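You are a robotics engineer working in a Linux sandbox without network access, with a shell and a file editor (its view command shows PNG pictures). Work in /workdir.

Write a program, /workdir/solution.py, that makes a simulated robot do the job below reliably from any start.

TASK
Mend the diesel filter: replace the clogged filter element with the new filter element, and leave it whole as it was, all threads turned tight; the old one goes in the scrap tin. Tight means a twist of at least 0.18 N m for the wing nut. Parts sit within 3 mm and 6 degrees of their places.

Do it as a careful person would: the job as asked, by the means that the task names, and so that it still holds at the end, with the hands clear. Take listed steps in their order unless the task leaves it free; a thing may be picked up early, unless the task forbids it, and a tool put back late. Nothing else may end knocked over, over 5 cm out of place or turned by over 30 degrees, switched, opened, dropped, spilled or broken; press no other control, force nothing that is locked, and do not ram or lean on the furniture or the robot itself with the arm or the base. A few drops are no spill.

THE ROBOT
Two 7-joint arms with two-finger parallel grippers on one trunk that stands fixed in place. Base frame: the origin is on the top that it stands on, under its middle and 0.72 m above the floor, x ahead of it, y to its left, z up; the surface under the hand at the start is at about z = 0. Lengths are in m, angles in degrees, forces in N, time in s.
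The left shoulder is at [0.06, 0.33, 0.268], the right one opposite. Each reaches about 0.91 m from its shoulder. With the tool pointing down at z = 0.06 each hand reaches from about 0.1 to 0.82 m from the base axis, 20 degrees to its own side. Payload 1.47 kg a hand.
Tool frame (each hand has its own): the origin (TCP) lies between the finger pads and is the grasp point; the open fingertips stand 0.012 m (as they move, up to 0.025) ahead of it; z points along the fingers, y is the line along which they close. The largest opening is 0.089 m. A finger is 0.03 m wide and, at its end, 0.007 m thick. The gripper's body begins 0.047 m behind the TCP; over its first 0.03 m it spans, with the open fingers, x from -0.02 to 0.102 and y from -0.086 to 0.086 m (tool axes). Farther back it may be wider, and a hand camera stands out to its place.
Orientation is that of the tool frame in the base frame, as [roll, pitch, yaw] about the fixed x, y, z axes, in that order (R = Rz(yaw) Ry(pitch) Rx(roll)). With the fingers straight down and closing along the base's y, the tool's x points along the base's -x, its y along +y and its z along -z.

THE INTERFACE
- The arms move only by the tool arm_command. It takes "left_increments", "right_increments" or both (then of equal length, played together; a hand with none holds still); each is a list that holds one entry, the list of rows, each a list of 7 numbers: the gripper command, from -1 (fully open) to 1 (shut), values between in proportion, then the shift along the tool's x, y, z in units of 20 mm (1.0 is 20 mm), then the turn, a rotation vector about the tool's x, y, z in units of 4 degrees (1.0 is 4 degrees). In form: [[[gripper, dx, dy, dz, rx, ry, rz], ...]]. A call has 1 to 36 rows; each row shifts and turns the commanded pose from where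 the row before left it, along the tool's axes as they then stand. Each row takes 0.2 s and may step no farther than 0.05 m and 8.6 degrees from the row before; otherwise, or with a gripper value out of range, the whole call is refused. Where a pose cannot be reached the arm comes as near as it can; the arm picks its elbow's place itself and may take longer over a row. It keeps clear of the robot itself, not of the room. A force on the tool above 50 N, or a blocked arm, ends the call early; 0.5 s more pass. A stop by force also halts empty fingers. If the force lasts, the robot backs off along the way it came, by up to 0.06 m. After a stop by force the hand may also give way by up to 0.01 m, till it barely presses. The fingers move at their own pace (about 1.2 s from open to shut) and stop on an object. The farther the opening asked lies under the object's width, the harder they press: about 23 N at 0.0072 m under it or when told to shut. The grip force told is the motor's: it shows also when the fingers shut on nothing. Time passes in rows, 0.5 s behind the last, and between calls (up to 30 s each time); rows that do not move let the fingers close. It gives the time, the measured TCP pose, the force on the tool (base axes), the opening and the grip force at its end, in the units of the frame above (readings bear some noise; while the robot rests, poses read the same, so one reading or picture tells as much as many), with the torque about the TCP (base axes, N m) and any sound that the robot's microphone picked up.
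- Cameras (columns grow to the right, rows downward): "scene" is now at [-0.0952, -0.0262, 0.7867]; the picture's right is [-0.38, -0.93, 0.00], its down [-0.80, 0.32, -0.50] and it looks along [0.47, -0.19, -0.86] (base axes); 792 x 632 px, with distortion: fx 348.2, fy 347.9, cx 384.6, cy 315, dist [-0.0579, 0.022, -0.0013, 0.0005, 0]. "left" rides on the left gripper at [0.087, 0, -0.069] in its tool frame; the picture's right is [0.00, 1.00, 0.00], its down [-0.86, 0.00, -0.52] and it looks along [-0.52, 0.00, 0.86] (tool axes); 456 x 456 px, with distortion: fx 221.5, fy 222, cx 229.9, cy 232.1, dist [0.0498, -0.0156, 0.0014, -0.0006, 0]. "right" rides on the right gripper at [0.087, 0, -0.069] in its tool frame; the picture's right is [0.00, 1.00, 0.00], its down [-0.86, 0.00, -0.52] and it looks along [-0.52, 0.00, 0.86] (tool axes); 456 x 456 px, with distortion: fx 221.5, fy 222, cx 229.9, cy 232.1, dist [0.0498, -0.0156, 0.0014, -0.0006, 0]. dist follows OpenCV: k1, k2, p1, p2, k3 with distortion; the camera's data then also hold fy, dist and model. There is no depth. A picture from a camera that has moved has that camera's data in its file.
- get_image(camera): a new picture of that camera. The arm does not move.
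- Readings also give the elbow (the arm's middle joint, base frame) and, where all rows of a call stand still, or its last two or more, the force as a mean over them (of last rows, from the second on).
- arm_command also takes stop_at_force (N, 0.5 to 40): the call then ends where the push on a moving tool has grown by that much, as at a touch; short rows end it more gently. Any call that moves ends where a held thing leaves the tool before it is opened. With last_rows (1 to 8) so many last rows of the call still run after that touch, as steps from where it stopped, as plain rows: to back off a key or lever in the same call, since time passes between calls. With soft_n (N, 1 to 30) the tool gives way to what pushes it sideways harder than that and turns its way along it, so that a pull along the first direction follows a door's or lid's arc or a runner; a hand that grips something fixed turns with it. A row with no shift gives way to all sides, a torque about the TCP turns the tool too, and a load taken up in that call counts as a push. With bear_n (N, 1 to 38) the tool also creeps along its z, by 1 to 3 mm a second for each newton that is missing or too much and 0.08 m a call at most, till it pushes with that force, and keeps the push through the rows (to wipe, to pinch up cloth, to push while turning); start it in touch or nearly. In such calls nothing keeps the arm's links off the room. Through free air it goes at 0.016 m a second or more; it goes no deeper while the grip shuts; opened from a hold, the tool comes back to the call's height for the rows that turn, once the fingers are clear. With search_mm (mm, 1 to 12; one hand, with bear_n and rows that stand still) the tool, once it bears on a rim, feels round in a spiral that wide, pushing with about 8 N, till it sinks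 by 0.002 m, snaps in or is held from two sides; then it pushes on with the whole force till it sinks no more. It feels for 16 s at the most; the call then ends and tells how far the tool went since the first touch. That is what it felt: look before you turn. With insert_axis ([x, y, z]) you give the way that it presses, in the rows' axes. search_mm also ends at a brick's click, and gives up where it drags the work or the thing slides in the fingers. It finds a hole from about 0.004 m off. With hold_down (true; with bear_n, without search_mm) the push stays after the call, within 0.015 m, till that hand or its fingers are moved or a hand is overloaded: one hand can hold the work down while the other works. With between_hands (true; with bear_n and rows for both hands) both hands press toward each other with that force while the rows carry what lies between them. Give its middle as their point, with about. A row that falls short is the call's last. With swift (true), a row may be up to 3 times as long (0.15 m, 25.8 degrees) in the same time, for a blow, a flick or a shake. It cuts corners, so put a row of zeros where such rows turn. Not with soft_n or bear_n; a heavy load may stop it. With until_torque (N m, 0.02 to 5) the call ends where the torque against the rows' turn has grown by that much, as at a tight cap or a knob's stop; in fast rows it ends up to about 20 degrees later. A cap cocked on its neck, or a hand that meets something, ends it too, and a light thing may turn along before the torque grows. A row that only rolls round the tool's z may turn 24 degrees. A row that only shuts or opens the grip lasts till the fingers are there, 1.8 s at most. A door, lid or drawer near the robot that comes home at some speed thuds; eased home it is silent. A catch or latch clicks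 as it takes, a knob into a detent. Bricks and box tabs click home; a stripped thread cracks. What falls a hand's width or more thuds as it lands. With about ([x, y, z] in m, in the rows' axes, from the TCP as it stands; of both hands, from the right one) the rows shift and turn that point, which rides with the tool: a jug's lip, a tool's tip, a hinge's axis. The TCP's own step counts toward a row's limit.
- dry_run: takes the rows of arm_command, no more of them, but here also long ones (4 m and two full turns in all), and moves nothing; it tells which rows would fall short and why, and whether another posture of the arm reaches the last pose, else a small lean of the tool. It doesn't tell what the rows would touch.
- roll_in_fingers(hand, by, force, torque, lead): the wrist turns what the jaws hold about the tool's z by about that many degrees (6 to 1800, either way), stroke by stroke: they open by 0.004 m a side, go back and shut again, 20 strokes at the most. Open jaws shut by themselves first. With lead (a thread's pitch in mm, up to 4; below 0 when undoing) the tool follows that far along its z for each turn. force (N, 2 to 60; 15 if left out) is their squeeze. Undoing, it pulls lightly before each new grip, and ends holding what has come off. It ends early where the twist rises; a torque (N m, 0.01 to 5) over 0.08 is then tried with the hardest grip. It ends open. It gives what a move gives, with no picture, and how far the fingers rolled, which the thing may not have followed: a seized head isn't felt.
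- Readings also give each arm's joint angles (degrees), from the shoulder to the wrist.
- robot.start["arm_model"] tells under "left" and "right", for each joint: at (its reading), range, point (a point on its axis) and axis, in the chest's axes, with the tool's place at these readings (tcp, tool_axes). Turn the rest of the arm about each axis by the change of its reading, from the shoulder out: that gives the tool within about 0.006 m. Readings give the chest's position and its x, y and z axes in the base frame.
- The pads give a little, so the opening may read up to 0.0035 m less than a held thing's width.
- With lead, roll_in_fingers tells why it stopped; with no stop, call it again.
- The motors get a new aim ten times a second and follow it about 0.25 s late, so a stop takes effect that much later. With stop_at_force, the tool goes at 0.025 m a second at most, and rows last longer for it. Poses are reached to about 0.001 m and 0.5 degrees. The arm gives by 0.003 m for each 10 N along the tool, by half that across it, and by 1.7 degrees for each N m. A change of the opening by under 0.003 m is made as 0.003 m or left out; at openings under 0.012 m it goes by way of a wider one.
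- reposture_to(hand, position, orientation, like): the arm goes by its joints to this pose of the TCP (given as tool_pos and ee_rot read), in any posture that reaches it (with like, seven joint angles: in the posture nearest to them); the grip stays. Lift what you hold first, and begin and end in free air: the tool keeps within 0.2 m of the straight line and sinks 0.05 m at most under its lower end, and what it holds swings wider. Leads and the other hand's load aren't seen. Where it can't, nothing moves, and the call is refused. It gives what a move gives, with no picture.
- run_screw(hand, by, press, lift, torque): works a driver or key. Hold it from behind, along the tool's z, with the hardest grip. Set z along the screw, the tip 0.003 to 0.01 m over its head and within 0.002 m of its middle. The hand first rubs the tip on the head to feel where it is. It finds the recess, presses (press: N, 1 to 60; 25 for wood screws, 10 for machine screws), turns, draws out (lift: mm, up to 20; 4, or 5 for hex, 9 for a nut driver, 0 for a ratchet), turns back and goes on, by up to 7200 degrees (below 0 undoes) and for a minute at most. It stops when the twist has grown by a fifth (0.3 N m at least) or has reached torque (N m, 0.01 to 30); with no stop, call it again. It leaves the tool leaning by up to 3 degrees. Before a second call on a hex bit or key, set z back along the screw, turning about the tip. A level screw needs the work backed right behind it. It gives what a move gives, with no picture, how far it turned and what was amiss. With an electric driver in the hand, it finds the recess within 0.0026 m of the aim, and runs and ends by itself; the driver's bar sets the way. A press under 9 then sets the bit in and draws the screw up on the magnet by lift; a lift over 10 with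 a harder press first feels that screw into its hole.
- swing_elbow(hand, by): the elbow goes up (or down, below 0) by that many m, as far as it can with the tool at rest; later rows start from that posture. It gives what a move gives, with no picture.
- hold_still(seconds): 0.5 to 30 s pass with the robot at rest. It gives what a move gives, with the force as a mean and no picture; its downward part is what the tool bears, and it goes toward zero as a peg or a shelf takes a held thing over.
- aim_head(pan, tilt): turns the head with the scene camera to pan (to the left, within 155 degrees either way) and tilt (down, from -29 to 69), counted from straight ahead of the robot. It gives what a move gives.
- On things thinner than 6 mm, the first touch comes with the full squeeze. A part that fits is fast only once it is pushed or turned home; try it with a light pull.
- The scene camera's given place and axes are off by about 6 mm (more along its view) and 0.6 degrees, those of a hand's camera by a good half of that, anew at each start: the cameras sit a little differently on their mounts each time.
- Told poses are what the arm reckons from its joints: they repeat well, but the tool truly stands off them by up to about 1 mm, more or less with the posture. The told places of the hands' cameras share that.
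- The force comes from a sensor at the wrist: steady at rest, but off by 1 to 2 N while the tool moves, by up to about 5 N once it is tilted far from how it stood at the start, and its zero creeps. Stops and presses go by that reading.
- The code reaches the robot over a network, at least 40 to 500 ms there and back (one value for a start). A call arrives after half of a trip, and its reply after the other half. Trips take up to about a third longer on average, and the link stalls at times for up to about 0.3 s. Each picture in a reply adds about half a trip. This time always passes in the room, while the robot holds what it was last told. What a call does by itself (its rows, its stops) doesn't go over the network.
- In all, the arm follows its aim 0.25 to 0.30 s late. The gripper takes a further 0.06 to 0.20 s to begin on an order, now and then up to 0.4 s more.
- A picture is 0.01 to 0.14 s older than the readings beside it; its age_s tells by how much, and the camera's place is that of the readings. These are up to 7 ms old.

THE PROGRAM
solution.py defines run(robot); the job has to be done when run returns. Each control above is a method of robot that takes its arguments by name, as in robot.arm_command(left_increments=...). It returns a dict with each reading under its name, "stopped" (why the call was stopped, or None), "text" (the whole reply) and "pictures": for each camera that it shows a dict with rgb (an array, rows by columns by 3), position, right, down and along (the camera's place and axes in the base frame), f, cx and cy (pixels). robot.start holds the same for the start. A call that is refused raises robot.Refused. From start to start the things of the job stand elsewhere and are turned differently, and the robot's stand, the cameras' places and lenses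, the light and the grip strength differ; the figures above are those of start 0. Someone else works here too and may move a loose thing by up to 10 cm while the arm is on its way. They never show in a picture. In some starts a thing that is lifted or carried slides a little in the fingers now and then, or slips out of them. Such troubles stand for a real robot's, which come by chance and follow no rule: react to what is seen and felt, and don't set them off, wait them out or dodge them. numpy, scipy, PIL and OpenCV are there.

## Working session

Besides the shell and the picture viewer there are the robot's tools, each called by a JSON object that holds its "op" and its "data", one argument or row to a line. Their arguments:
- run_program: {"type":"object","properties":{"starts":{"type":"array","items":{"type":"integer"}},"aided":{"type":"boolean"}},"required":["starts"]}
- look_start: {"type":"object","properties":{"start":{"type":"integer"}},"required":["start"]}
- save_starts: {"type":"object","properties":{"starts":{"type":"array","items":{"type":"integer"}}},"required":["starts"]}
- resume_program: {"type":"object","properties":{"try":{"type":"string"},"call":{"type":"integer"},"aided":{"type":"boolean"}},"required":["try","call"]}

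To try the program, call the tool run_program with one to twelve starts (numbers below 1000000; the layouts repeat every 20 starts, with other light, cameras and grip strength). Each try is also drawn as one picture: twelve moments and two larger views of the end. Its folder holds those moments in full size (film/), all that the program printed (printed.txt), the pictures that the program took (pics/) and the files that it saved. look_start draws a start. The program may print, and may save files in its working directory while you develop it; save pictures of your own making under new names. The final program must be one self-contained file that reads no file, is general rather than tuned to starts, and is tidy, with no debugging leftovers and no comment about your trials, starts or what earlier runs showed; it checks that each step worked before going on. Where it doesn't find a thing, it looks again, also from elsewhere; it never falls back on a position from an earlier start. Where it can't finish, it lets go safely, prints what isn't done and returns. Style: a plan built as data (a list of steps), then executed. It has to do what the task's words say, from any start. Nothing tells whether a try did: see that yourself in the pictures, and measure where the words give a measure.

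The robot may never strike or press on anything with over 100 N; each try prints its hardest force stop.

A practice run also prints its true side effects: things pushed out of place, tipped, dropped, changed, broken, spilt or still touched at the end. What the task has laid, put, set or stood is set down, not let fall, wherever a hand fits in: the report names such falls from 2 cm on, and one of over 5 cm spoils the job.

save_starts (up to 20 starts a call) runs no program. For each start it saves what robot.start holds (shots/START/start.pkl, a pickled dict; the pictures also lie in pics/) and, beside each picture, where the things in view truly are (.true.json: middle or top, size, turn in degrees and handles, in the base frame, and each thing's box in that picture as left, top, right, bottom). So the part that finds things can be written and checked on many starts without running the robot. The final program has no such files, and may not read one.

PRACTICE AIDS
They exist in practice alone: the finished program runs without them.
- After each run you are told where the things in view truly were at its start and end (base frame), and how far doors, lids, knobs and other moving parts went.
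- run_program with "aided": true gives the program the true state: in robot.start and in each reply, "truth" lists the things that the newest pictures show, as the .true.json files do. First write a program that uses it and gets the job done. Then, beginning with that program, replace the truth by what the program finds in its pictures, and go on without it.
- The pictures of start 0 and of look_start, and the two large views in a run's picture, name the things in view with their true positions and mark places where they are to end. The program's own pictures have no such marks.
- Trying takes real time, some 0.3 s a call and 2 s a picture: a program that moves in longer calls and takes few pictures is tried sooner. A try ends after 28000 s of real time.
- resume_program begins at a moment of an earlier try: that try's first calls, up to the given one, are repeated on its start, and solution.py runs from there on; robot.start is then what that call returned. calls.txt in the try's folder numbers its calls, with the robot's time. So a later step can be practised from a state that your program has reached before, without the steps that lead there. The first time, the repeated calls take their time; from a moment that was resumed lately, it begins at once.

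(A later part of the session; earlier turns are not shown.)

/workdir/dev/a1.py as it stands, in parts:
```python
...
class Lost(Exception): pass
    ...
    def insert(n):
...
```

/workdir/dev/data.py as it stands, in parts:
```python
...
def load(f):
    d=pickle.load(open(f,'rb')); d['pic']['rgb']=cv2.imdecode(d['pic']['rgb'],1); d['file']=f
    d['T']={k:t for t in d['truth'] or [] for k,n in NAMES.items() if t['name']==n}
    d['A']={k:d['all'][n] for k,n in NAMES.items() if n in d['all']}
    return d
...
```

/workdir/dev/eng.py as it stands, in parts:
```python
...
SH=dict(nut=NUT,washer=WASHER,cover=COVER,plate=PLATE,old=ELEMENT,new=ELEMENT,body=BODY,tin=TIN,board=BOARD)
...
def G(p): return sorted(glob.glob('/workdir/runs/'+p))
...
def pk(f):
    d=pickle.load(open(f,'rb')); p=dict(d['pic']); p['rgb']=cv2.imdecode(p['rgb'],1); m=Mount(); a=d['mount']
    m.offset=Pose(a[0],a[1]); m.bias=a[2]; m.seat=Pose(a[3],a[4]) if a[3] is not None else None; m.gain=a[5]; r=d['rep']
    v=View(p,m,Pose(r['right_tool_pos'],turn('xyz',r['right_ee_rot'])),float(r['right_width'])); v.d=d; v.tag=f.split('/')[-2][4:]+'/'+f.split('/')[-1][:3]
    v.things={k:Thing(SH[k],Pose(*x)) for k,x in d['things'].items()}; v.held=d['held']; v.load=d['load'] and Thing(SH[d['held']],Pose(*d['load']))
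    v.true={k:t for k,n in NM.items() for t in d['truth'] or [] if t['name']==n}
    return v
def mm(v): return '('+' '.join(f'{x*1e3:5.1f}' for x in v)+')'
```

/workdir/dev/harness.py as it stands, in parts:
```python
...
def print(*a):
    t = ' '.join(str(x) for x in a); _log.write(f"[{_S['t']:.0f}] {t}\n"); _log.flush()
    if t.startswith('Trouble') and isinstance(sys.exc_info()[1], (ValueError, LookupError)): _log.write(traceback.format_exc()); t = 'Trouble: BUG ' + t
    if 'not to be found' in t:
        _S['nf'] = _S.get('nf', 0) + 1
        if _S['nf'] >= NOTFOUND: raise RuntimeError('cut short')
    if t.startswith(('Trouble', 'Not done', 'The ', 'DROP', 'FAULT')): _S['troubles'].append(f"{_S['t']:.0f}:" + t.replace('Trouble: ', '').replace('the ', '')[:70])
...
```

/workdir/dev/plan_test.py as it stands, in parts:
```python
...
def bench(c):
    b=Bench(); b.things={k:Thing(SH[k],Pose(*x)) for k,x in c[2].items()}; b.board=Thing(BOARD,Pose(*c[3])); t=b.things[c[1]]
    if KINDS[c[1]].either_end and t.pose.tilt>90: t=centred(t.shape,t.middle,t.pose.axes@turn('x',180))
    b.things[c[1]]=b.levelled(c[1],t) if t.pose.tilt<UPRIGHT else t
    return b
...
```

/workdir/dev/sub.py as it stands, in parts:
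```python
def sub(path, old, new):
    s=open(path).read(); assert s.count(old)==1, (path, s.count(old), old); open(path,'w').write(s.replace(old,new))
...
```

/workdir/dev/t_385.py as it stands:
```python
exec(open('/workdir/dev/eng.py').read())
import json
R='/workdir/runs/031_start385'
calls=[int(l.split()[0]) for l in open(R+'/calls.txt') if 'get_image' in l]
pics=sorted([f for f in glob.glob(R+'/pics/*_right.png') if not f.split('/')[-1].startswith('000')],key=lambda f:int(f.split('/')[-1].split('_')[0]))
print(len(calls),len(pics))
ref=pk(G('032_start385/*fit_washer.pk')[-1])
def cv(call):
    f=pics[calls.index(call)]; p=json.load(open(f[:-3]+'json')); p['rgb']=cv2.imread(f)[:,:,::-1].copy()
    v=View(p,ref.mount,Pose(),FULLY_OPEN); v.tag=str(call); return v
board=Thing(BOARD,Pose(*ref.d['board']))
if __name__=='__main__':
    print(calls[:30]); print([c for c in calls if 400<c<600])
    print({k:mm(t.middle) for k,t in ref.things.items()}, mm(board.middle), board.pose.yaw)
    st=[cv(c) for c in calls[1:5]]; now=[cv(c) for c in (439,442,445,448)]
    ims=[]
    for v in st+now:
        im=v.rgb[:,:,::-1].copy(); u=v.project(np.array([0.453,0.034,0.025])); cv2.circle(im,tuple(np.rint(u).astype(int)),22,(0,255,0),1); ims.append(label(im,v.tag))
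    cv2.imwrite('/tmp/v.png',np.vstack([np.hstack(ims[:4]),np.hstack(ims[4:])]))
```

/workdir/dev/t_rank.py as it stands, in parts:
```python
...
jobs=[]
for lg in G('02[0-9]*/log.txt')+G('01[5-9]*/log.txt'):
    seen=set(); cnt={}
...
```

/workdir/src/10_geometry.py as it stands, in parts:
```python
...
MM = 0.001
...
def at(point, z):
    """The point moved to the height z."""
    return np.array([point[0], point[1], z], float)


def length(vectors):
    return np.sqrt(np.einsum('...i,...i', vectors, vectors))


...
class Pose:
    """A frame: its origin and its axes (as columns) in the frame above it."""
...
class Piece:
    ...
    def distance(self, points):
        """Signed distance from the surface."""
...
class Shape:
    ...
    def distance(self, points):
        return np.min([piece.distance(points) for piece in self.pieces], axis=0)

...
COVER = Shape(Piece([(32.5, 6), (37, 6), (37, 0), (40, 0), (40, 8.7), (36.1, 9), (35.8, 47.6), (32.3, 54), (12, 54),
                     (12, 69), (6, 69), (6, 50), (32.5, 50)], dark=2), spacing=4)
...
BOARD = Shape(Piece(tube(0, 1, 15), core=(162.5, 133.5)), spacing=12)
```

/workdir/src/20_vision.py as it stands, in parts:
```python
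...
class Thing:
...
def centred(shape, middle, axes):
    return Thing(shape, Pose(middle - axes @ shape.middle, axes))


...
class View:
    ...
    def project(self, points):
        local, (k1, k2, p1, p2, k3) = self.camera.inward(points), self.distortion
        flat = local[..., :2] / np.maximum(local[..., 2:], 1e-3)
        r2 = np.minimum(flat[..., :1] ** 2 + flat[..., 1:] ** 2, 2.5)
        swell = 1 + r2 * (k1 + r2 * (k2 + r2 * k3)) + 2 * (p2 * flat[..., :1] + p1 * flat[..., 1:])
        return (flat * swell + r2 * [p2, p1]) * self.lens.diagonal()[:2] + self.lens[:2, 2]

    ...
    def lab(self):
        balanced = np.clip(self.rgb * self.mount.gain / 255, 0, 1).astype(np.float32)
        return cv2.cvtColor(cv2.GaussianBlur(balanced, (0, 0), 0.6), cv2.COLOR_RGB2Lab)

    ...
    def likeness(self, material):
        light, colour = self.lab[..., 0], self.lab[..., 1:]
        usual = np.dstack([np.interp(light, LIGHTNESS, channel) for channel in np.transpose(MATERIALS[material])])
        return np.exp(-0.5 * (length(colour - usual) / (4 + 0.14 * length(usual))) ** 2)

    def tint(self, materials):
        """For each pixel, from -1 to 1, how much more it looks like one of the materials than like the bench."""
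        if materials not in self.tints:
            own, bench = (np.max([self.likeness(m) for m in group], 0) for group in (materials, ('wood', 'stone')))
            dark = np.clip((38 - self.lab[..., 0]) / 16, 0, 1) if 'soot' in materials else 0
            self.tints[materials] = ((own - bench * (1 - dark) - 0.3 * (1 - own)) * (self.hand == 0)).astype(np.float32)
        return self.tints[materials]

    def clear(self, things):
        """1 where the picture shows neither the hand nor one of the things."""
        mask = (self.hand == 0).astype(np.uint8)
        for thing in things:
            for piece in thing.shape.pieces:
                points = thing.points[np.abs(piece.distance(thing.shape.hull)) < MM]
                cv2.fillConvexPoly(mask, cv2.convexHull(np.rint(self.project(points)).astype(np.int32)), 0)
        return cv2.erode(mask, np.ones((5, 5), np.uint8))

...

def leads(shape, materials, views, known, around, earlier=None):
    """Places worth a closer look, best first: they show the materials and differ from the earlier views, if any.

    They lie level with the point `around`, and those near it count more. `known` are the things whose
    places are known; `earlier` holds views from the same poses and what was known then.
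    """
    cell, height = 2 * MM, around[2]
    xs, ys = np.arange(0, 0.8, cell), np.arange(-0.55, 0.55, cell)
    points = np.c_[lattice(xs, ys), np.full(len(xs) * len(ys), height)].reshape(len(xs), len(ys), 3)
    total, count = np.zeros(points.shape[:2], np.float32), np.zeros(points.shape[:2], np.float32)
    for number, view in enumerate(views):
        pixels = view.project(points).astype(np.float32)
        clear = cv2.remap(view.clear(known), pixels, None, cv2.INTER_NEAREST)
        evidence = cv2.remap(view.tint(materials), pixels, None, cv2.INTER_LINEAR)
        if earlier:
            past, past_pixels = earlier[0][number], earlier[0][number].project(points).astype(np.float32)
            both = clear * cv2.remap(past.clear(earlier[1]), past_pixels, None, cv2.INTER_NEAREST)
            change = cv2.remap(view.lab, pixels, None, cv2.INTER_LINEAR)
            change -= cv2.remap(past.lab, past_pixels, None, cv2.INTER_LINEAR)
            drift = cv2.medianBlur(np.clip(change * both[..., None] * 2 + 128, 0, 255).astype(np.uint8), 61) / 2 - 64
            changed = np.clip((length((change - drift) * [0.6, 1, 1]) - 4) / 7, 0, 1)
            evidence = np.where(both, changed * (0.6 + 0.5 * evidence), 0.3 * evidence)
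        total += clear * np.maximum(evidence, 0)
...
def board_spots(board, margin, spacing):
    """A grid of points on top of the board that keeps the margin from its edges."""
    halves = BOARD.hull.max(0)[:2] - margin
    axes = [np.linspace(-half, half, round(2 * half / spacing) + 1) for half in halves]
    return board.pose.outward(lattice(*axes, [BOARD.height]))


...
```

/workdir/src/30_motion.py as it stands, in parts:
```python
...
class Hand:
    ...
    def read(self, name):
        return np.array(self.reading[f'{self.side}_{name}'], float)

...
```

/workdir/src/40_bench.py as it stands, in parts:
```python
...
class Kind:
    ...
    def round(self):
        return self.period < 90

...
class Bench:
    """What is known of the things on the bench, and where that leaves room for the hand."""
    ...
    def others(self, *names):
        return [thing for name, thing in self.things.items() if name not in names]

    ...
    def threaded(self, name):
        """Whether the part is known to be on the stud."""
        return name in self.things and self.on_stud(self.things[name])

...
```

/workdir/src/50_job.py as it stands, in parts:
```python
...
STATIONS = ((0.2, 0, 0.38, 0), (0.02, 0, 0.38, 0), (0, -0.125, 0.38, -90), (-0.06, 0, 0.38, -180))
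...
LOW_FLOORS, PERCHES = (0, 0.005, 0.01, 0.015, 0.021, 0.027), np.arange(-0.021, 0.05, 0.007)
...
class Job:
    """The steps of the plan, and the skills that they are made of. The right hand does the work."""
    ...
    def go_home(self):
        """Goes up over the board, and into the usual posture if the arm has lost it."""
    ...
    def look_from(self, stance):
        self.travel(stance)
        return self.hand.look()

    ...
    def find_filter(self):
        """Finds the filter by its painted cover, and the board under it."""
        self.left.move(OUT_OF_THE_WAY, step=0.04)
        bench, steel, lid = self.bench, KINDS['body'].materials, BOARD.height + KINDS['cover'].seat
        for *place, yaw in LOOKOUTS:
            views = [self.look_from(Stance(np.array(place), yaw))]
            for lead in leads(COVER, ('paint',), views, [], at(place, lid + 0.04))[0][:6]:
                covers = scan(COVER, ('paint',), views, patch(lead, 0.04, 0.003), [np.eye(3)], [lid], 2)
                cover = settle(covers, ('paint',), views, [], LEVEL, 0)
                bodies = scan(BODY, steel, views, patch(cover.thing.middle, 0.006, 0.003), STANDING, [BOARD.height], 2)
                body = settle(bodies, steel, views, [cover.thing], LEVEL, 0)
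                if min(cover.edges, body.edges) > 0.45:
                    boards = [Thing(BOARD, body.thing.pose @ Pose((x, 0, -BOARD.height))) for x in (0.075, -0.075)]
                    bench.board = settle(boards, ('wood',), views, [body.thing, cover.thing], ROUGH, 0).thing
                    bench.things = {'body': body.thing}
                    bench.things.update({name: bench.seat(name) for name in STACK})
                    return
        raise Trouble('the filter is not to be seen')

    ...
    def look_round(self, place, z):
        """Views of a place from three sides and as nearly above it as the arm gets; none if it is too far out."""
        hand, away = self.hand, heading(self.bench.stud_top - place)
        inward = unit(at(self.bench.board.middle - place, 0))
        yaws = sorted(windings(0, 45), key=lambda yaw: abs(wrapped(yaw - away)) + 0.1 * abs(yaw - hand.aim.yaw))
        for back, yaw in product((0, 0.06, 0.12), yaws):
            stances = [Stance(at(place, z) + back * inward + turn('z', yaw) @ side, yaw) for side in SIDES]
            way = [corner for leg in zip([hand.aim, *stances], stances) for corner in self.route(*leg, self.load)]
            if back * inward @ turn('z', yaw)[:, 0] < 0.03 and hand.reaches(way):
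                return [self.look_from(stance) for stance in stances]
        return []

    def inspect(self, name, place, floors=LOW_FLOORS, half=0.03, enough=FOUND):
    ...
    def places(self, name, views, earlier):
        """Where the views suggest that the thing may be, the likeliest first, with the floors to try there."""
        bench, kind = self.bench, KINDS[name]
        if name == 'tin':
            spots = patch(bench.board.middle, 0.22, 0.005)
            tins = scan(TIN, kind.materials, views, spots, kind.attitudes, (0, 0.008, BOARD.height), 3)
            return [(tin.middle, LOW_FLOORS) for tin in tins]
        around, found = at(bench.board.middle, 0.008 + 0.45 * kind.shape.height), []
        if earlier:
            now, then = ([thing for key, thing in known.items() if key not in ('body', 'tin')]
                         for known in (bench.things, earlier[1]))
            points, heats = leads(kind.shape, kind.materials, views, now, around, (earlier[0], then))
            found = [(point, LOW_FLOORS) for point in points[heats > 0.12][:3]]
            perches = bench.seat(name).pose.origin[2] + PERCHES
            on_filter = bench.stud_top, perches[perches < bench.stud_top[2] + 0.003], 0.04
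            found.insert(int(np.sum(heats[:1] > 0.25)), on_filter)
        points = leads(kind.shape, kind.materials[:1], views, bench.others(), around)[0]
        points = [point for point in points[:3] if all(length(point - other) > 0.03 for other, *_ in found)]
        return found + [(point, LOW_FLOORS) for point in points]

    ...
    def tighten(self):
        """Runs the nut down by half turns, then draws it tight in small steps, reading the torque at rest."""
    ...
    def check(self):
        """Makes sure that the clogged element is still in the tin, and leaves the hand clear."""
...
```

View /tmp/v.png

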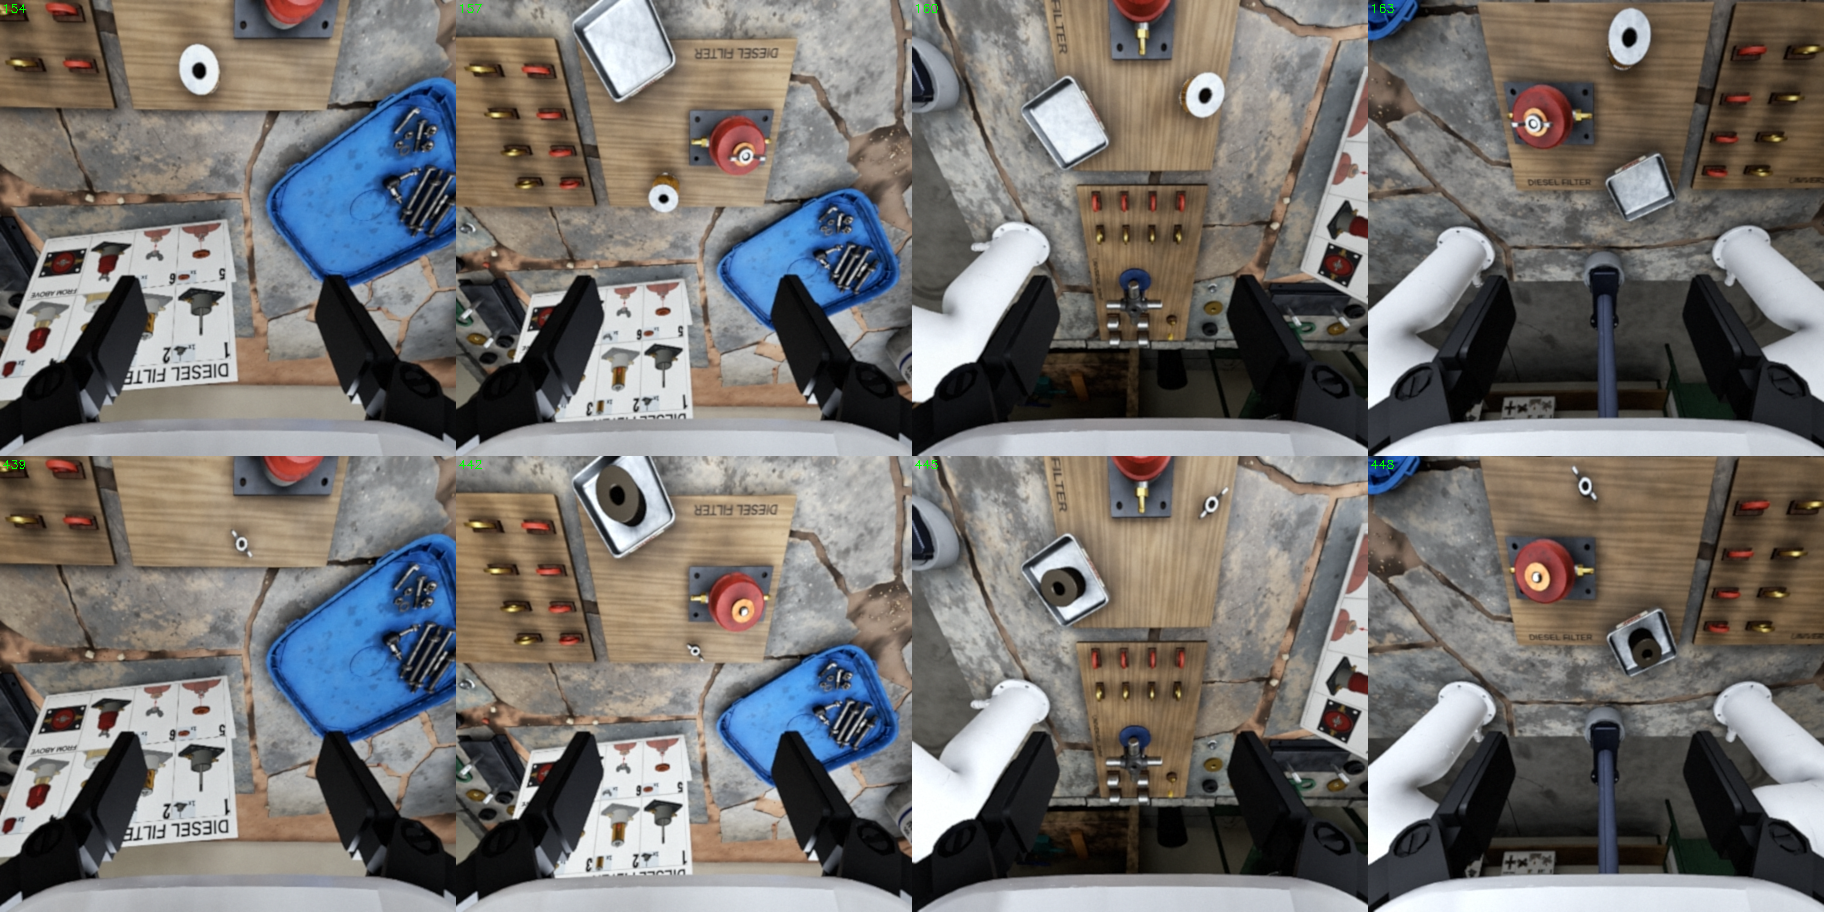

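```bash
cd /workdir && grep -l "  places" runs/*/log.txt | wc -l; grep -H "  places" runs/*/log.txt | grep -v "places tin\|places new" | cut -c1-190 | awk -F: '{print $1}' | sort | uniq -c | tr '\n' ' ' | sed 's/runs\///g; s/\/log.txt//g; s/  */ /g'; echo; grep -h -B3 -A3 "  places" runs/032_start343/log.txt | cut -c1-200 | tail -40; df -h /workdir | tail -1
```

```text
85
 3 014_start118 3 015_start103 2 015_start104 5 015_start109 7 015_start111 1 015_start113 1 016_start120 2 016_start121 2 016_start122 1 016_start123 13 016_start124 2 016_start126 2 016_start131 2 016_start135 2 016_start136 3 016_start139 6 017_start120 6 017_start122 5 017_start124 6 017_start137 5 017_start145 1 017_start146 5 017_start148 6 017_start149 9 017_start150 2 017_start158 7 022_start120 2 022_start122 1 022_start134 1 022_start145 1 022_start148 2 022_start149 1 023_start161 1 023_start166 1 023_start174 1 027_start166 18 028_start181 1 028_start188 2 028_start194 1 028_start197 2 029_start188 1 029_start194 1 029_start195 1 030_start200 1 030_start203 1 030_start206 1 030_start217 2 032_start343 
[39]     reckon (0.2 -0.2 -0.1) [-0.2 -0.2  0.1] (350.2 141.2 220.5) y0 l0 w89 [  53   16    5   97   -2   66 -120]
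[40]     reckon (0.5 -0.7 -0.2) [-0.2 -0.2  0.1] (350.2 141.2 200.0) y0 l0 w89 [  53   17    5   99   -2   63 -120]
[40] STEP locate_tin call 36 cpu 13
[40]   places tin ['(250.0 -38.5)', '(360.0 126.5)', '(240.0 -28.5)'] [0.251, -0.037, 0.033]
[53]     reckon (0.2 -0.2 -0.2) [-0.14 -0.24  0.07] (350.3 141.0 216.5) y0 l-0 w89 [  53   16    5   97   -2   65 -120]
[54]     reckon (0.1 0.2 0.1) [-0.   0.  -0.4] (220.0 31.5 216.5) y0 l0 w89 [  59  -13    6  132    1   60 -114]
[55]     reckon (0.1 0.7 -0.2) [-0.2  0.2 -0.4] (220.0 31.5 210.8) y0 l0 w89 [  59  -12    6  133    1   59 -114]
--
[62]     reckon (0.0 0.1 -0.2) [ 0.  0. -0.] (220.0 -108.5 210.8) y0 l0 w89 [  54  -39    0  153    0   65 -125]
[62]   inspect p12 True (250.0 -38.5 17.5) tin e=0.76 c=-0.15 x=2964 at (251.1 -36.4 33.2) tilt 1 | true d=(0.1 0.6 0.2) tilt 0
[62] STEP locate_new call 49 cpu 20
[62]   places new ['(568.0 -32.0)'] [0.564, -0.033, 0.026]
[67]     reckon (0.1 0.0 0.5) [0.09 0.01 0.  ] (220.0 -108.5 216.5) y-0 l-0 w89 [  54  -40    0  153    0   67 -125]
[73]     reckon (-0.2 0.0 -0.2) [ 0.    0.28 -0.1 ] (539.7 -102.7 216.5) y-225 l0 w89 [ 19  12   6 103  -1  64  71]
[74]     reckon (-0.2 0.2 0.5) [-0.    0.28  0.  ] (539.7 -102.7 210.8) y-225 l0 w89 [ 19  12   6 104  -1  63  71]
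--
[354]     reckon (0.2 -0.7 0.4) [ 0.2 -0.1 -0.2] (370.0 66.5 380.0) y0 l0 w89 [  24    6   29   84   -3   89 -125]
[358]     reckon (0.0 -0.2 0.1) [ 0.2 -0.2 -0. ] (350.0 -58.5 380.0) y-90 l0 w89 [ 15 -16  23 107   6  87 -52]
[361]     reckon (0.1 0.7 -0.2) [-0.2  0.1 -0.2] (290.0 66.5 380.0) y-180 l0 w89 [12 -3 45 95  2 88 57]
[361]   places nut ['(350.0 141.1)', '(294.0 156.0)', '(38.0 14.0)', '(666.0 50.0)', '(124.0 378.0)'] [0.289, 0.152, 0.029]
[368]     reckon (0.2 0.7 -0.4) [-0.2  0.2  0.2] (320.0 211.1 260.8) y0 l0 w89 [ 26  37  58  75 -31  83 -98]
[369]     reckon (-0.7 0.7 0.0) [0.1 0.1 0.3] (410.0 141.1 260.8) y0 l0 w89 [  11   34   59   81  -29   80 -109]
[372]     reckon (0.9 -0.7 0.5) [ 0.  -0.1  0.1] (320.0 71.1 260.8) y0 l0 w89 [ -25    3   84  111   -3   68 -120]
--
[469]     reckon (0.4 -0.2 -0.3) [ 0.17  0.1  -0.2 ] (250.0 -133.5 360.0) y-150 l0 w89 [ 27 -40  11 129   7  90   6]
[473]     reckon (-0.1 0.2 0.1) [-0.05  0.09  0.1 ] (450.0 -233.5 360.0) y-60 l0 w89 [  39  -15  -21  110   -5   84 -100]
[473]   dry right hand would fall short: row 4, 5 (row 4: the arm is stretched; short by 0.096 m and 17.0 degrees; no clear posture reaches the last pos
[473]   places nut ['(40.0 4.0)', '(666.0 30.0)', '(290.0 160.0)'] [0.289, 0.152, 0.029]
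[478]     reckon (0.8 0.0 0.2) [ 0.2 -0.1 -0.1] (10.0 74.0 275.4) y0 l0 w89 [ 71 -14  22 123   5  70 -88]
[480]     reckon (-0.6 0.4 0.4) [ 0.2 -0.2 -0.1] (100.0 4.0 275.4) y0 l0 w89 [  68  -28   12  135    6   72 -102]
[482]     reckon (-0.3 -0.4 -0.2) [ 0.1 -0.1 -0.1] (10.0 -66.0 275.4) y0 l0 w89 [ 76 -45  17 144  12  79 -92]
/dev/vda        252G  8.7G   73G  11% /
```

```bash
cd /workdir && cat > dev/lost_set.py <<'EOF'
exec(open('/workdir/dev/eng.py').read())
cases=[]
for log in G('0*/log.txt'):
    run=log.split('/')[-2]
    if run<'015': continue
    fs=G(run+'/*.pk'); D=[pickle.load(open(f,'rb')) for f in fs]
    if len(D)<12 or not fs[0].endswith('find_filter.pk') or 'board' not in D[-1]: continue
    def st(i):
        if i+4>len(D) or not D[i]['board']: return False
        b=D[i]['board'][0]
        return all(length(np.array(D[i+k]['rep']['right_tool_pos'])-at(b,0)-STATIONS[k][:3])<0.02 for k in range(4))
    S=[i for i in range(len(D)) if st(i)]
    first=next((i for i,f in enumerate(fs) if '_clear_' in f),None)
    if first is None or not [i for i in S if i<first]: continue
    s0=max(i for i in S if i<first)
    for i in S:
        if i>first and not D[i]['held']: cases.append((run,fs[s0:s0+4],fs[first],fs[i:i+4]))
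pickle.dump(cases,open('/workdir/dev/lost.pkl','wb')); print(len(cases),len({c[0] for c in cases}))
EOF
python3 dev/lost_set.py
cat > dev/t_lost.py <<'EOF'
__name__='x'
exec(open('/workdir/dev/t_385.py').read())
from types import SimpleNamespace as NS
def job(things,board):
    j=Job.__new__(Job); j.bench=Bench(); j.bench.things=things; j.bench.board=board; j.lost={}; return j
def all_cases():
    st=[cv(c) for c in (154,157,160,163)]; now=[cv(c) for c in (439,442,445,448)]
    yield '385','nut',True,{k:t for k,t in ref.things.items() if k!='nut'},board,now,(st,pk(G('032_start385/038*.pk')[0]).things),np.array([.455,.034,.027])
    seen=set()
    for run,a,b,c in pickle.load(open('/workdir/dev/lost.pkl','rb')):
        now=[pk(f) for f in c]; true={}
        for v in now: true.update(v.true)
        if not true: continue
        things=now[0].things; lost=[k for k in ('nut','washer','plate','cover','old','new') if k not in things and k in true]
        key=(run,tuple(lost),tuple(np.round(true[k]['centre'],2).tobytes() for k in lost))
        if key in seen: continue
        seen.add(key)
        st=[pk(f) for f in a]
        for v in st: v.mount=now[0].mount
        stock=(st,pk(b).things); bd=Thing(BOARD,Pose(*now[0].d['board'])); tag=run[1:3]+'_'+run[9:]+'/'+c[0].split('/')[-1][:3]
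        for k in lost: yield tag,k,True,things,bd,now,stock,np.array(true[k]['centre'])
        full={**things,**{k:centred(SH[k],np.array(true[k]['centre']),np.eye(3)) for k in lost}}
        B=job(full,bd).bench
        for k in ('nut','washer','plate'):
            if k in things and not B.threaded(k): yield tag,k,False,{n:t for n,t in full.items() if n!=k},bd,now,stock,things[k].middle
if len(sys.argv)>2: exec(open(sys.argv[2]).read())
out=[]
for n,(tag,k,real,things,bd,now,stock,true) in enumerate(all_cases()):
    j=job(dict(things),bd); P=j.places(k,now,stock)
    r=next((i for i,p in enumerate(P) if np.abs((p[0]-true)[:2]).max()<(p[2] if len(p)>2 else 0.03)),99)
    out.append((tag,k,real,r,true,len(P)))
pickle.dump(out,open(sys.argv[1],'wb'))
import collections
for real in (True,False):
    for k in SH:
        rs=[o[3] for o in out if o[1]==k and o[2]==real]
        if rs: print(real,k,sorted(collections.Counter(rs).items()))
for o in out:
    if o[3]>1: print(o[:4],mm(o[4]),o[5])
EOF
time python3 dev/t_lost.py /tmp/old.pkl
```

```text
120 42
581 581
True nut [(0, 8), (1, 3), (3, 2)]
True washer [(0, 11), (2, 2)]
True cover [(0, 14), (99, 1)]
True plate [(0, 4)]
True old [(0, 6)]
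True new [(0, 5), (1, 1), (2, 1), (3, 1)]
False nut [(0, 10), (1, 8), (2, 6), (3, 16), (99, 9)]
False washer [(0, 35), (2, 1)]
False plate [(0, 17)]
('385', 'nut', True, 3) (455.0  34.0  27.0) 7
('15_105/028', 'nut', False, 99) (449.3 102.0  26.8) 5
('15_109/067', 'nut', False, 3) (250.9  39.2  26.8) 7
('15_112/034', 'new', True, 2) (333.0 -107.0  50.0) 4
('15_112/034', 'nut', False, 99) (399.0 101.6  26.8) 7
('16_121/027', 'nut', False, 3) (397.3 156.4  26.7) 6
('16_121/035', 'nut', False, 3) (397.3 156.4  26.7) 6
('16_122/035', 'new', True, 3) (512.0 -126.0  35.0) 4
('16_122/035', 'nut', False, 3) (446.7  55.6  26.8) 7
('16_122/081', 'nut', False, 3) (446.7  55.6  26.8) 7
('16_122/103', 'nut', True, 3) (426.0  54.0  27.0) 7
('16_126/048', 'nut', False, 99) (253.6 103.3  26.8) 7
('16_126/061', 'nut', False, 3) (253.6 103.3  26.8) 7
('16_134/049', 'nut', False, 3) (254.2 106.3  26.8) 7
('16_135/049', 'nut', False, 2) (383.8 -26.1  26.8) 7
('16_139/032', 'nut', False, 3) (395.8 104.7  26.8) 7
('16_139/065', 'nut', False, 3) (395.8 104.7  26.8) 7
('17_145/030', 'nut', False, 99) (444.9 108.6  26.7) 6
('17_145/048', 'nut', False, 99) (444.9 108.6  26.7) 7
('17_146/041', 'nut', False, 2) (254.5 105.4  26.8) 6
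('17_149/025', 'nut', False, 2) (446.1  56.9  26.7) 6
('17_149/025', 'washer', False, 2) (256.3  40.5  17.4) 7
('17_150/031', 'cover', True, 99) (-271.0 -826.0 -686.0) 4
('22_120/063', 'nut', False, 3) (402.7  -1.1  26.8) 7
('22_120/104', 'washer', True, 2) (231.0   9.0  18.0) 6
('22_120/104', 'nut', False, 3) (402.7  -1.1  26.8) 7
('22_145/028', 'nut', False, 99) (428.8 -102.5  26.8) 6
('22_145/042', 'nut', False, 99) (428.8 -102.5  26.8) 7
('22_145/060', 'nut', False, 99) (428.8 -102.5  26.8) 7
('23_161/028', 'nut', False, 3) (402.8 162.1  26.8) 6
('23_161/042', 'nut', False, 3) (402.8 162.1  26.8) 5
('23_165/028', 'nut', False, 99) (429.2 -104.0  26.8) 4
('23_166/060', 'washer', True, 2) (404.0  40.0  25.0) 7
('23_166/060', 'nut', False, 3) (453.3 111.4  26.7) 7
('23_174/065', 'nut', False, 3) (453.3 111.7  26.8) 7
('28_185/052', 'nut', False, 2) (451.5 110.3  26.8) 7
('28_194/090', 'nut', False, 2) (452.7 112.6  26.8) 6
('29_195/063', 'nut', False, 2) (390.6  85.4  26.8) 7
('30_188/032', 'nut', False, 3) (451.8 112.2  26.8) 5
real	3m34.767s
user	3m19.363s
sys	0m14.849s
```

```bash
cd /workdir && cat dev/sub.py && cp -r src src_v1 && cat > /tmp/e1.py <<'EOF'
exec(open('/workdir/dev/sub.py').read())
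sub(V,'''    def tint(self, materials):
        """For each pixel, from -1 to 1, how much more it looks like one of the materials than like the bench."""
        if materials not in self.tints:
            own, bench = (np.max([self.likeness(m) for m in group], 0) for group in (materials, ('wood', 'stone')))
            dark = np.clip((38 - self.lab[..., 0]) / 16, 0, 1) if 'soot' in materials else 0
            self.tints[materials] = ((own - bench * (1 - dark) - 0.3 * (1 - own)) * (self.hand == 0)).astype(np.float32)
        return self.tints[materials]
''','''    def tint(self, materials, ground=('wood', 'stone')):
        """For each pixel, from -1 to 1, how much more it looks like one of the materials than like the ground."""
        if (materials, ground) not in self.tints:
            own, usual = (np.max([self.likeness(m) for m in group], 0) for group in (materials, ground))
            dark = np.clip((38 - self.lab[..., 0]) / 16, 0, 1) if 'soot' in materials else 0
            tint = (own - usual * (1 - dark) - 0.3 * (1 - own)) * (self.hand == 0)
            self.tints[materials, ground] = tint.astype(np.float32)
        return self.tints[materials, ground]

    def covered(self, points):
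        """1 within the outline that the points have in the picture."""
        outline = cv2.convexHull(np.rint(self.project(points)).astype(np.int32))
        return cv2.fillConvexPoly(np.zeros(self.size[::-1], np.uint8), outline, 1)
''')
sub(V,'''                points = thing.points[np.abs(piece.distance(thing.shape.hull)) < MM]
                cv2.fillConvexPoly(mask, cv2.convexHull(np.rint(self.project(points)).astype(np.int32)), 0)
''','''                mask &= 1 - self.covered(thing.points[np.abs(piece.distance(thing.shape.hull)) < MM])
''')
sub(V,'''def leads(shape, materials, views, known, around, earlier=None):''','''def leads(shape, materials, views, around, known=(), board=None, earlier=None):''')
sub(V,'''        evidence = cv2.remap(view.tint(materials), pixels, None, cv2.INTER_LINEAR)
''','''        on_wood = view.covered(board_spots(board, 0.006, 0.03)) if board else False
        tint = np.where(on_wood, view.tint(materials, ('wood',)), view.tint(materials))
        evidence = cv2.remap(tint, pixels, None, cv2.INTER_LINEAR)
''')
sub(J,'''leads(COVER, ('paint',), views, [], at(place, lid + 0.04))''','''leads(COVER, ('paint',), views, at(place, lid + 0.04))''')
sub(J,'''            now, then = ([thing for key, thing in known.items() if key not in ('body', 'tin')]
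                         for known in (bench.things, earlier[1]))
            points, heats = leads(kind.shape, kind.materials, views, now, around, (earlier[0], then))
''','''            now, then = ([thing for key, thing in known.items() if key != 'body']
                         for known in (bench.things, earlier[1]))
            points, heats = leads(kind.shape, kind.materials, views, around, now, bench.board, (earlier[0], then))
''')
sub(J,'''leads(kind.shape, kind.materials[:1], views, bench.others(), around)[0]''','''leads(kind.shape, kind.materials[:1], views, around, bench.others(), bench.board)[0]''')
EOF
python3 /tmp/e1.py; cat >> dev/t_lost.py <<'EOF'
EOF
cat > /tmp/dbg.py <<'EOF'
_leads=leads; LOG=[]
def leads(*a,**k):
    r=_leads(*a,**k); LOG.append(r); return r
EOF
sed -i 's/    out.append((tag,k,real,r,true,len(P)))/    out.append((tag,k,real,r,true,len(P),LOG[-2:] if "LOG" in globals() else None,things.get("tin") and things["tin"].middle,things["body"].middle))/' dev/t_lost.py
time python3 dev/t_lost.py /tmp/new.pkl /tmp/dbg.py
```

```text
def sub(path, old, new):
    s=open(path).read(); assert s.count(old)==1, (path, s.count(old), old); open(path,'w').write(s.replace(old,new))
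G,V,M,B,J,H=['/workdir/'+p for p in ('src/10_geometry.py','src/20_vision.py','src/30_motion.py','src/40_bench.py','src/50_job.py','dev/harness.py')]
581 581
True nut [(0, 12), (1, 1)]
True washer [(0, 12), (2, 1)]
True cover [(0, 14), (99, 1)]
True plate [(0, 4)]
True old [(0, 4), (2, 1), (99, 1)]
True new [(0, 7), (2, 1)]
False nut [(0, 35), (1, 4), (2, 10)]
False washer [(0, 35), (2, 1)]
False plate [(0, 17)]
('15_105/028', 'nut', False, 2) (449.3 102.0  26.8) 5
('16_121/027', 'nut', False, 2) (397.3 156.4  26.7) 6
('16_121/035', 'nut', False, 2) (397.3 156.4  26.7) 6
('16_122/035', 'new', True, 2) (512.0 -126.0  35.0) 3
('16_139/032', 'nut', False, 2) (395.8 104.7  26.8) 7
('17_145/030', 'nut', False, 2) (444.9 108.6  26.7) 6
('17_145/048', 'old', True, 99) (151.0 -50.0  30.0) 5
('17_149/025', 'nut', False, 2) (446.1  56.9  26.7) 5
('17_149/025', 'washer', False, 2) (256.3  40.5  17.4) 7
('17_150/031', 'cover', True, 99) (-271.0 -826.0 -686.0) 4
('22_120/104', 'washer', True, 2) (231.0   9.0  18.0) 6
('22_145/028', 'nut', False, 2) (428.8 -102.5  26.8) 6
('23_161/028', 'nut', False, 2) (402.8 162.1  26.8) 5
('23_161/042', 'nut', False, 2) (402.8 162.1  26.8) 5
('23_165/028', 'nut', False, 2) (429.2 -104.0  26.8) 5
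('30_188/032', 'old', True, 2) (297.0 -60.0  54.0) 5
real	4m38.651s
user	4m19.614s
sys	0m14.367s
```

```bash
cd /workdir && cat > /tmp/r.py <<'EOF'
import pickle,numpy as np,sys
for tag,k,real,r,true,n,L,tin,body in pickle.load(open(sys.argv[1],'rb')):
    s=''; th=0
    for P,Hh in L:
        s+=' | '+' '.join((f'[{h:.2f}]' if np.abs((p-true)[:2]).max()<0.03 else f'{h:.2f}') for p,h in list(zip(P,Hh))[:6])
    if r>0 or k=='nut' and real: print(tag,k,int(real),r,s, 'tin d %.0f'%(np.linalg.norm((tin-true)[:2])*1e3) if tin is not None else '')
EOF
python3 /tmp/r.py /tmp/new.pkl
```

```text
385 nut 1 0  | [0.26] | 0.15 0.15 0.14 0.08 [0.07] 0.05 tin d 248
15_105/028 nut 0 2  | 0.48 [0.37] 0.30 0.14 0.11 0.11 | 0.28 0.27 0.24 [0.24] 0.24 0.19 
15_109/021 nut 1 0  | 0.04 | 0.09 0.09 0.08 0.07 0.05 tin d 206
15_109/067 nut 0 1  | [0.25] 0.14 0.14 0.11 0.08 | [0.09] 0.09 0.08 0.07 0.05 0.04 tin d 191
15_111/018 nut 1 0  |  | 0.10 0.09 0.07 0.05 tin d 184
15_112/034 nut 0 1  | [0.23] 0.18 0.11 0.11 | 0.19 0.19 0.18 0.09 0.07 0.05 tin d 244
16_120/018 nut 1 0  | [0.33] 0.08 | [0.20] 0.12 0.09 0.07 tin d 225
16_121/027 nut 0 2  | 0.51 [0.41] 0.13 0.13 0.13 0.08 | 0.31 0.29 0.27 [0.26] 0.23 0.18 tin d 323
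16_121/035 nut 0 2  | 0.51 [0.41] 0.13 0.13 0.13 0.07 | 0.31 0.29 0.28 0.26 [0.26] 0.18 tin d 323
16_122/035 new 1 2  | 0.18 [0.15] 0.06 | [0.12] tin d 254
16_122/103 nut 1 0  | [0.42] 0.13 0.11 0.04 | [0.23] 0.15 0.12 0.11 0.08 0.05 tin d 242
16_131/018 nut 1 0  | 0.05 | 0.16 0.14 0.14 0.10 0.10 0.08 tin d 185
16_139/032 nut 0 2  | 0.31 [0.28] 0.23 0.20 0.18 0.18 | 0.66 0.43 0.18 0.17 0.17 0.10 
17_120/021 nut 1 0  | [0.25] | 0.15 0.10 0.07 0.06 [0.04] tin d 298
17_122/021 nut 1 1  | [0.17] 0.04 | 0.12 0.10 0.09 0.07 0.05 tin d 299
17_145/030 nut 0 2  | 0.47 [0.37] 0.31 0.12 0.09 0.09 | 0.33 0.27 0.25 0.23 0.20 0.20 
17_145/048 old 1 99  | 0.35 0.31 0.08 0.07 0.05 0.05 | 0.32 0.18 0.17 0.14 0.13 0.13 tin d 7
17_148/022 nut 1 0  | [0.48] | [0.27] 0.25 0.23 0.18 0.18 0.18 tin d 194
17_149/025 nut 0 2  | 0.68 [0.41] 0.27 0.11 0.11 0.11 | 0.46 [0.27] 0.21 0.13 0.13 0.13 tin d 270
17_149/025 washer 0 2  | 0.55 [0.36] 0.25 0.08 0.05 0.04 | 0.30 0.28 0.26 0.25 [0.16] 0.15 tin d 193
17_150/031 cover 1 99  |  | 0.08 0.06 0.05 0.05 0.04 0.04 tin d 994
17_150/031 nut 0 1  | [0.18] 0.09 0.07 0.07 | 0.06 0.05 tin d 201
22_120/104 washer 1 2  | 0.53 [0.46] 0.40 0.39 0.11 0.08 | 0.38 [0.26] 0.20 0.19 0.17 0.17 tin d 193
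22_145/028 nut 0 2  | 0.48 [0.37] 0.32 0.12 0.11 0.09 | 0.32 0.26 0.26 0.25 [0.22] 0.21 
23_161/028 nut 0 2  | 0.49 [0.37] 0.14 0.09 | 0.29 [0.20] 0.09 0.09 0.07 0.07 tin d 331
23_161/042 nut 0 2  | 0.46 [0.35] 0.12 0.12 0.11 0.10 | 0.32 0.29 [0.17] 0.13 0.09 0.07 
23_165/028 nut 0 2  | 0.45 [0.40] 0.29 0.14 0.12 0.11 | 0.31 [0.25] 0.25 0.23 0.12 0.12 
28_181/098 nut 1 0  | [0.60] 0.12 | [0.39] 0.32 0.29 0.26 0.25 0.25 tin d 157
28_188/021 nut 1 0  | [0.43] 0.04 | [0.26] 0.11 0.10 0.07 0.05 0.04 tin d 240
29_188/021 nut 1 0  | [0.34] 0.04 | [0.16] 0.08 0.04 0.04 tin d 230
29_195/032 nut 1 0  | [0.55] | [0.40] 0.30 0.28 0.24 0.22 0.22 tin d 296
30_188/032 old 1 2  | 0.19 [0.18] 0.11 0.10 | [0.58] 0.25 0.21 0.19 0.16 0.13 
30_200/025 nut 0 1  | [0.24] 0.08 0.06 | 0.09 [0.06] tin d 253
```

```bash
cd /workdir && cat > /tmp/e2.py <<'EOF'
exec(open('/workdir/dev/sub.py').read())
sub(J,'''            found = [(point, LOW_FLOORS) for point in points[heats > 0.12][:3]]
''','''            found = [(point, LOW_FLOORS) for point in points[heats > 0.08][:6]]
            if 'tin' in bench.things:
                found.insert(int(np.sum(heats[:3] > 0.15)), (bench.things['tin'].middle, LOW_FLOORS, 0.035))
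''')
sub(J,'''                return [self.look_from(stance) for stance in stances]
        return []
''','''                with suppress(Shortfall):
                    return [self.look_from(stance) for stance in stances]
                self.go_home()
                break
        return []
''')
EOF
python3 /tmp/e2.py; for f in runs/03[02]_*/log.txt runs/029*/log.txt runs/028*/log.txt; do echo -n "$f: "; awk '/STEP tighten/{p=1} p&&/twist/{print}' $f | sed 's/.*\] \([-0-9.]*\) body.*/\1/' | tr '\n' ' '; grep -o "tight with.*" $f; done 2>/dev/null | cut -c1-220; python3 - <<'EOF'
import glob,pickle
for r in sorted(glob.glob('/workdir/runs/0[23][0289]_*')):
    fs=sorted(glob.glob(r+'/*tighten.pk'))+sorted(glob.glob(r+'/*check.pk'))[-1:]
    if fs: print(r[-12:],[pickle.load(open(f,'rb'))['rep']['right_torque'][2] for f in fs],end='; ')
EOF
```

```text
runs/030_start188/log.txt: 0.02 -0.01 0.0 0.02 -0.01 0.03 0.03 -0.01 -0.1 0.15 0.15 0.21 0.24 0.3 0.37 tight with 0.27 N m.
runs/030_start200/log.txt: 0.04 0.04 0.04 0.03 0.04 0.0 0.0 0.04 -0.08 0.12 0.15 0.2 0.25 0.27 0.34 tight with 0.25 N m.
runs/030_start203/log.txt: 0.02 0.07 0.06 0.07 0.06 0.09 0.09 0.08 -0.03 0.21 0.24 0.28 0.34 0.43 tight with 0.32 N m.
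runs/030_start206/log.txt: -0.01 -0.03 0.02 0.0 -0.01 0.0 -0.01 -0.02 -0.07 0.1 0.13 0.16 0.22 0.28 0.34 0.37 0.33 0.33 0.35 tight with 0.24 N m.
runs/030_start217/log.txt: -0.02 -0.01 -0.03 0.02 -0.01 -0.02 -0.02 0.0 -0.09 0.14 0.12 0.15 0.2 0.25 0.33 0.4 tight with 0.29 N m.
runs/032_start343/log.txt: 0.03 0.03 0.02 0.03 0.02 0.0 0.02 0.0 -0.12 0.14 0.16 0.2 0.29 0.37 0.3 tight with 0.27 N m.
runs/032_start385/log.txt: 0.04 0.03 0.04 0.04 0.05 0.05 0.06 0.03 -0.11 0.18 0.27 0.32 tight with 0.23 N m.
runs/029_start181/log.txt: 0.01 0.01 0.0 0.02 0.02 0.02 -0.01 -0.01 -0.13 0.16 0.17 0.24 0.28 0.34 0.42 tight with 0.30 N m.
runs/029_start188/log.txt: runs/029_start194/log.txt: 0.01 0.02 0.02 0.0 0.0 0.01 0.0 -0.01 -0.14 0.16 0.18 0.23 0.31 0.41 tight with 0.29 N m.
runs/029_start195/log.txt: 0.03 0.01 0.01 0.01 0.02 0.01 0.04 0.02 -0.09 0.13 0.2 0.19 0.26 0.31 0.39 tight with 0.26 N m.
runs/029_start200/log.txt: runs/029_start203/log.txt: runs/028_start180/log.txt: 0.05 0.04 0.05 0.04 0.05 0.05 0.05 0.05 -0.05 0.15 0.22 0.22 0.3 0.36 0.38 tight with 0.27 N m.
runs/028_start181/log.txt: runs/028_start183/log.txt: 0.01 -0.01 0.02 0.02 0.0 0.02 0.02 0.0 -0.1 0.16 0.18 0.24 0.35 0.36 0.43 0.5 0.4 tight with 0.34 N m.
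runs/028_start184/log.txt: 0.04 0.04 0.03 0.02 0.03 0.01 0.02 0.02 -0.08 0.17 0.17 0.23 0.28 0.31 0.34 tight with 0.25 N m.
runs/028_start185/log.txt: 0.04 0.04 0.04 0.04 0.04 0.04 0.04 0.04 -0.09 0.11 0.12 0.16 0.19 0.24 0.3 0.35 tight with 0.29 N m.
runs/028_start186/log.txt: 0.03 0.03 0.02 0.03 0.01 0.02 0.03 0.0 -0.11 0.14 0.15 0.21 0.25 0.28 0.29 0.39 0.44 tight with 0.26 N m.
runs/028_start188/log.txt: 0.01 0.0 0.04 0.03 0.03 0.0 0.0 0.02 -0.11 0.13 0.17 0.22 0.27 0.33 tight with 0.25 N m.
runs/028_start194/log.txt: runs/028_start195/log.txt: 0.02 0.02 0.02 0.01 0.02 0.02 0.0 0.01 -0.11 0.14 0.18 0.22 0.29 0.32 0.43 tight with 0.31 N m.
runs/028_start196/log.txt: 0.05 0.06 0.04 0.05 0.06 0.04 0.06 0.06 -0.06 0.19 0.19 0.23 0.28 0.4 tight with 0.28 N m.
runs/028_start197/log.txt: 0.02 0.02 0.03 0.04 0.04 0.03 0.01 0.02 -0.1 0.2 0.23 0.29 0.35 0.39 tight with 0.28 N m.
runs/028_start199/log.txt: 0.02 0.06 0.05 0.02 0.02 0.05 0.04 0.05 -0.11 0.21 0.24 0.31 tight with 0.25 N m.
022_start122 [-0.01, 0.0, -0.02]; 022_start124 [0.01, 0.0, 0.01]; 022_start134 [0.0, 0.0, -0.01]; 022_start137 [0.0, 0.01, 0.01]; 022_start145 [-0.02, -0.02, -0.01]; 022_start148 [0.01, 0.01, 0.0]; 022_start149 [0.0, 0.0, 0.0]; 028_start180 [0.02, 0.02, 0.01]; 028_start183 [-0.01, -0.01, -0.01]; 028_start184 [0.02, 0.01, 0.01]; 028_start185 [0.01, 0.01, 0.01]; 028_start186 [0.01, 0.01, 0.0]; 028_start188 [0.0, 0.01, 0.0]; 028_start195 [-0.01, 0.0, 0.0]; 028_start196 [0.03, 0.03, 0.03]; 028_start197 [0.0, 0.02, 0.01]; 028_start199 [0.02, 0.02, 0.02]; 029_start181 [-0.01, -0.01, -0.01]; 029_start194 [-0.01, -0.01, -0.02]; 029_start195 [0.01, 0.01, 0.0]; 030_start188 [0.0, -0.01, 0.0]; 030_start200 [0.0, 0.0, 0.01]; 030_start203 [0.03, 0.05, 0.06]; 030_start206 [-0.01, -0.01, -0.01]; 030_start217 [-0.01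, -0.02, -0.01]; 032_start343 [0.0, 0.0, 0.0]; 032_start385 [0.01, 0.02, 0.02]; 
```

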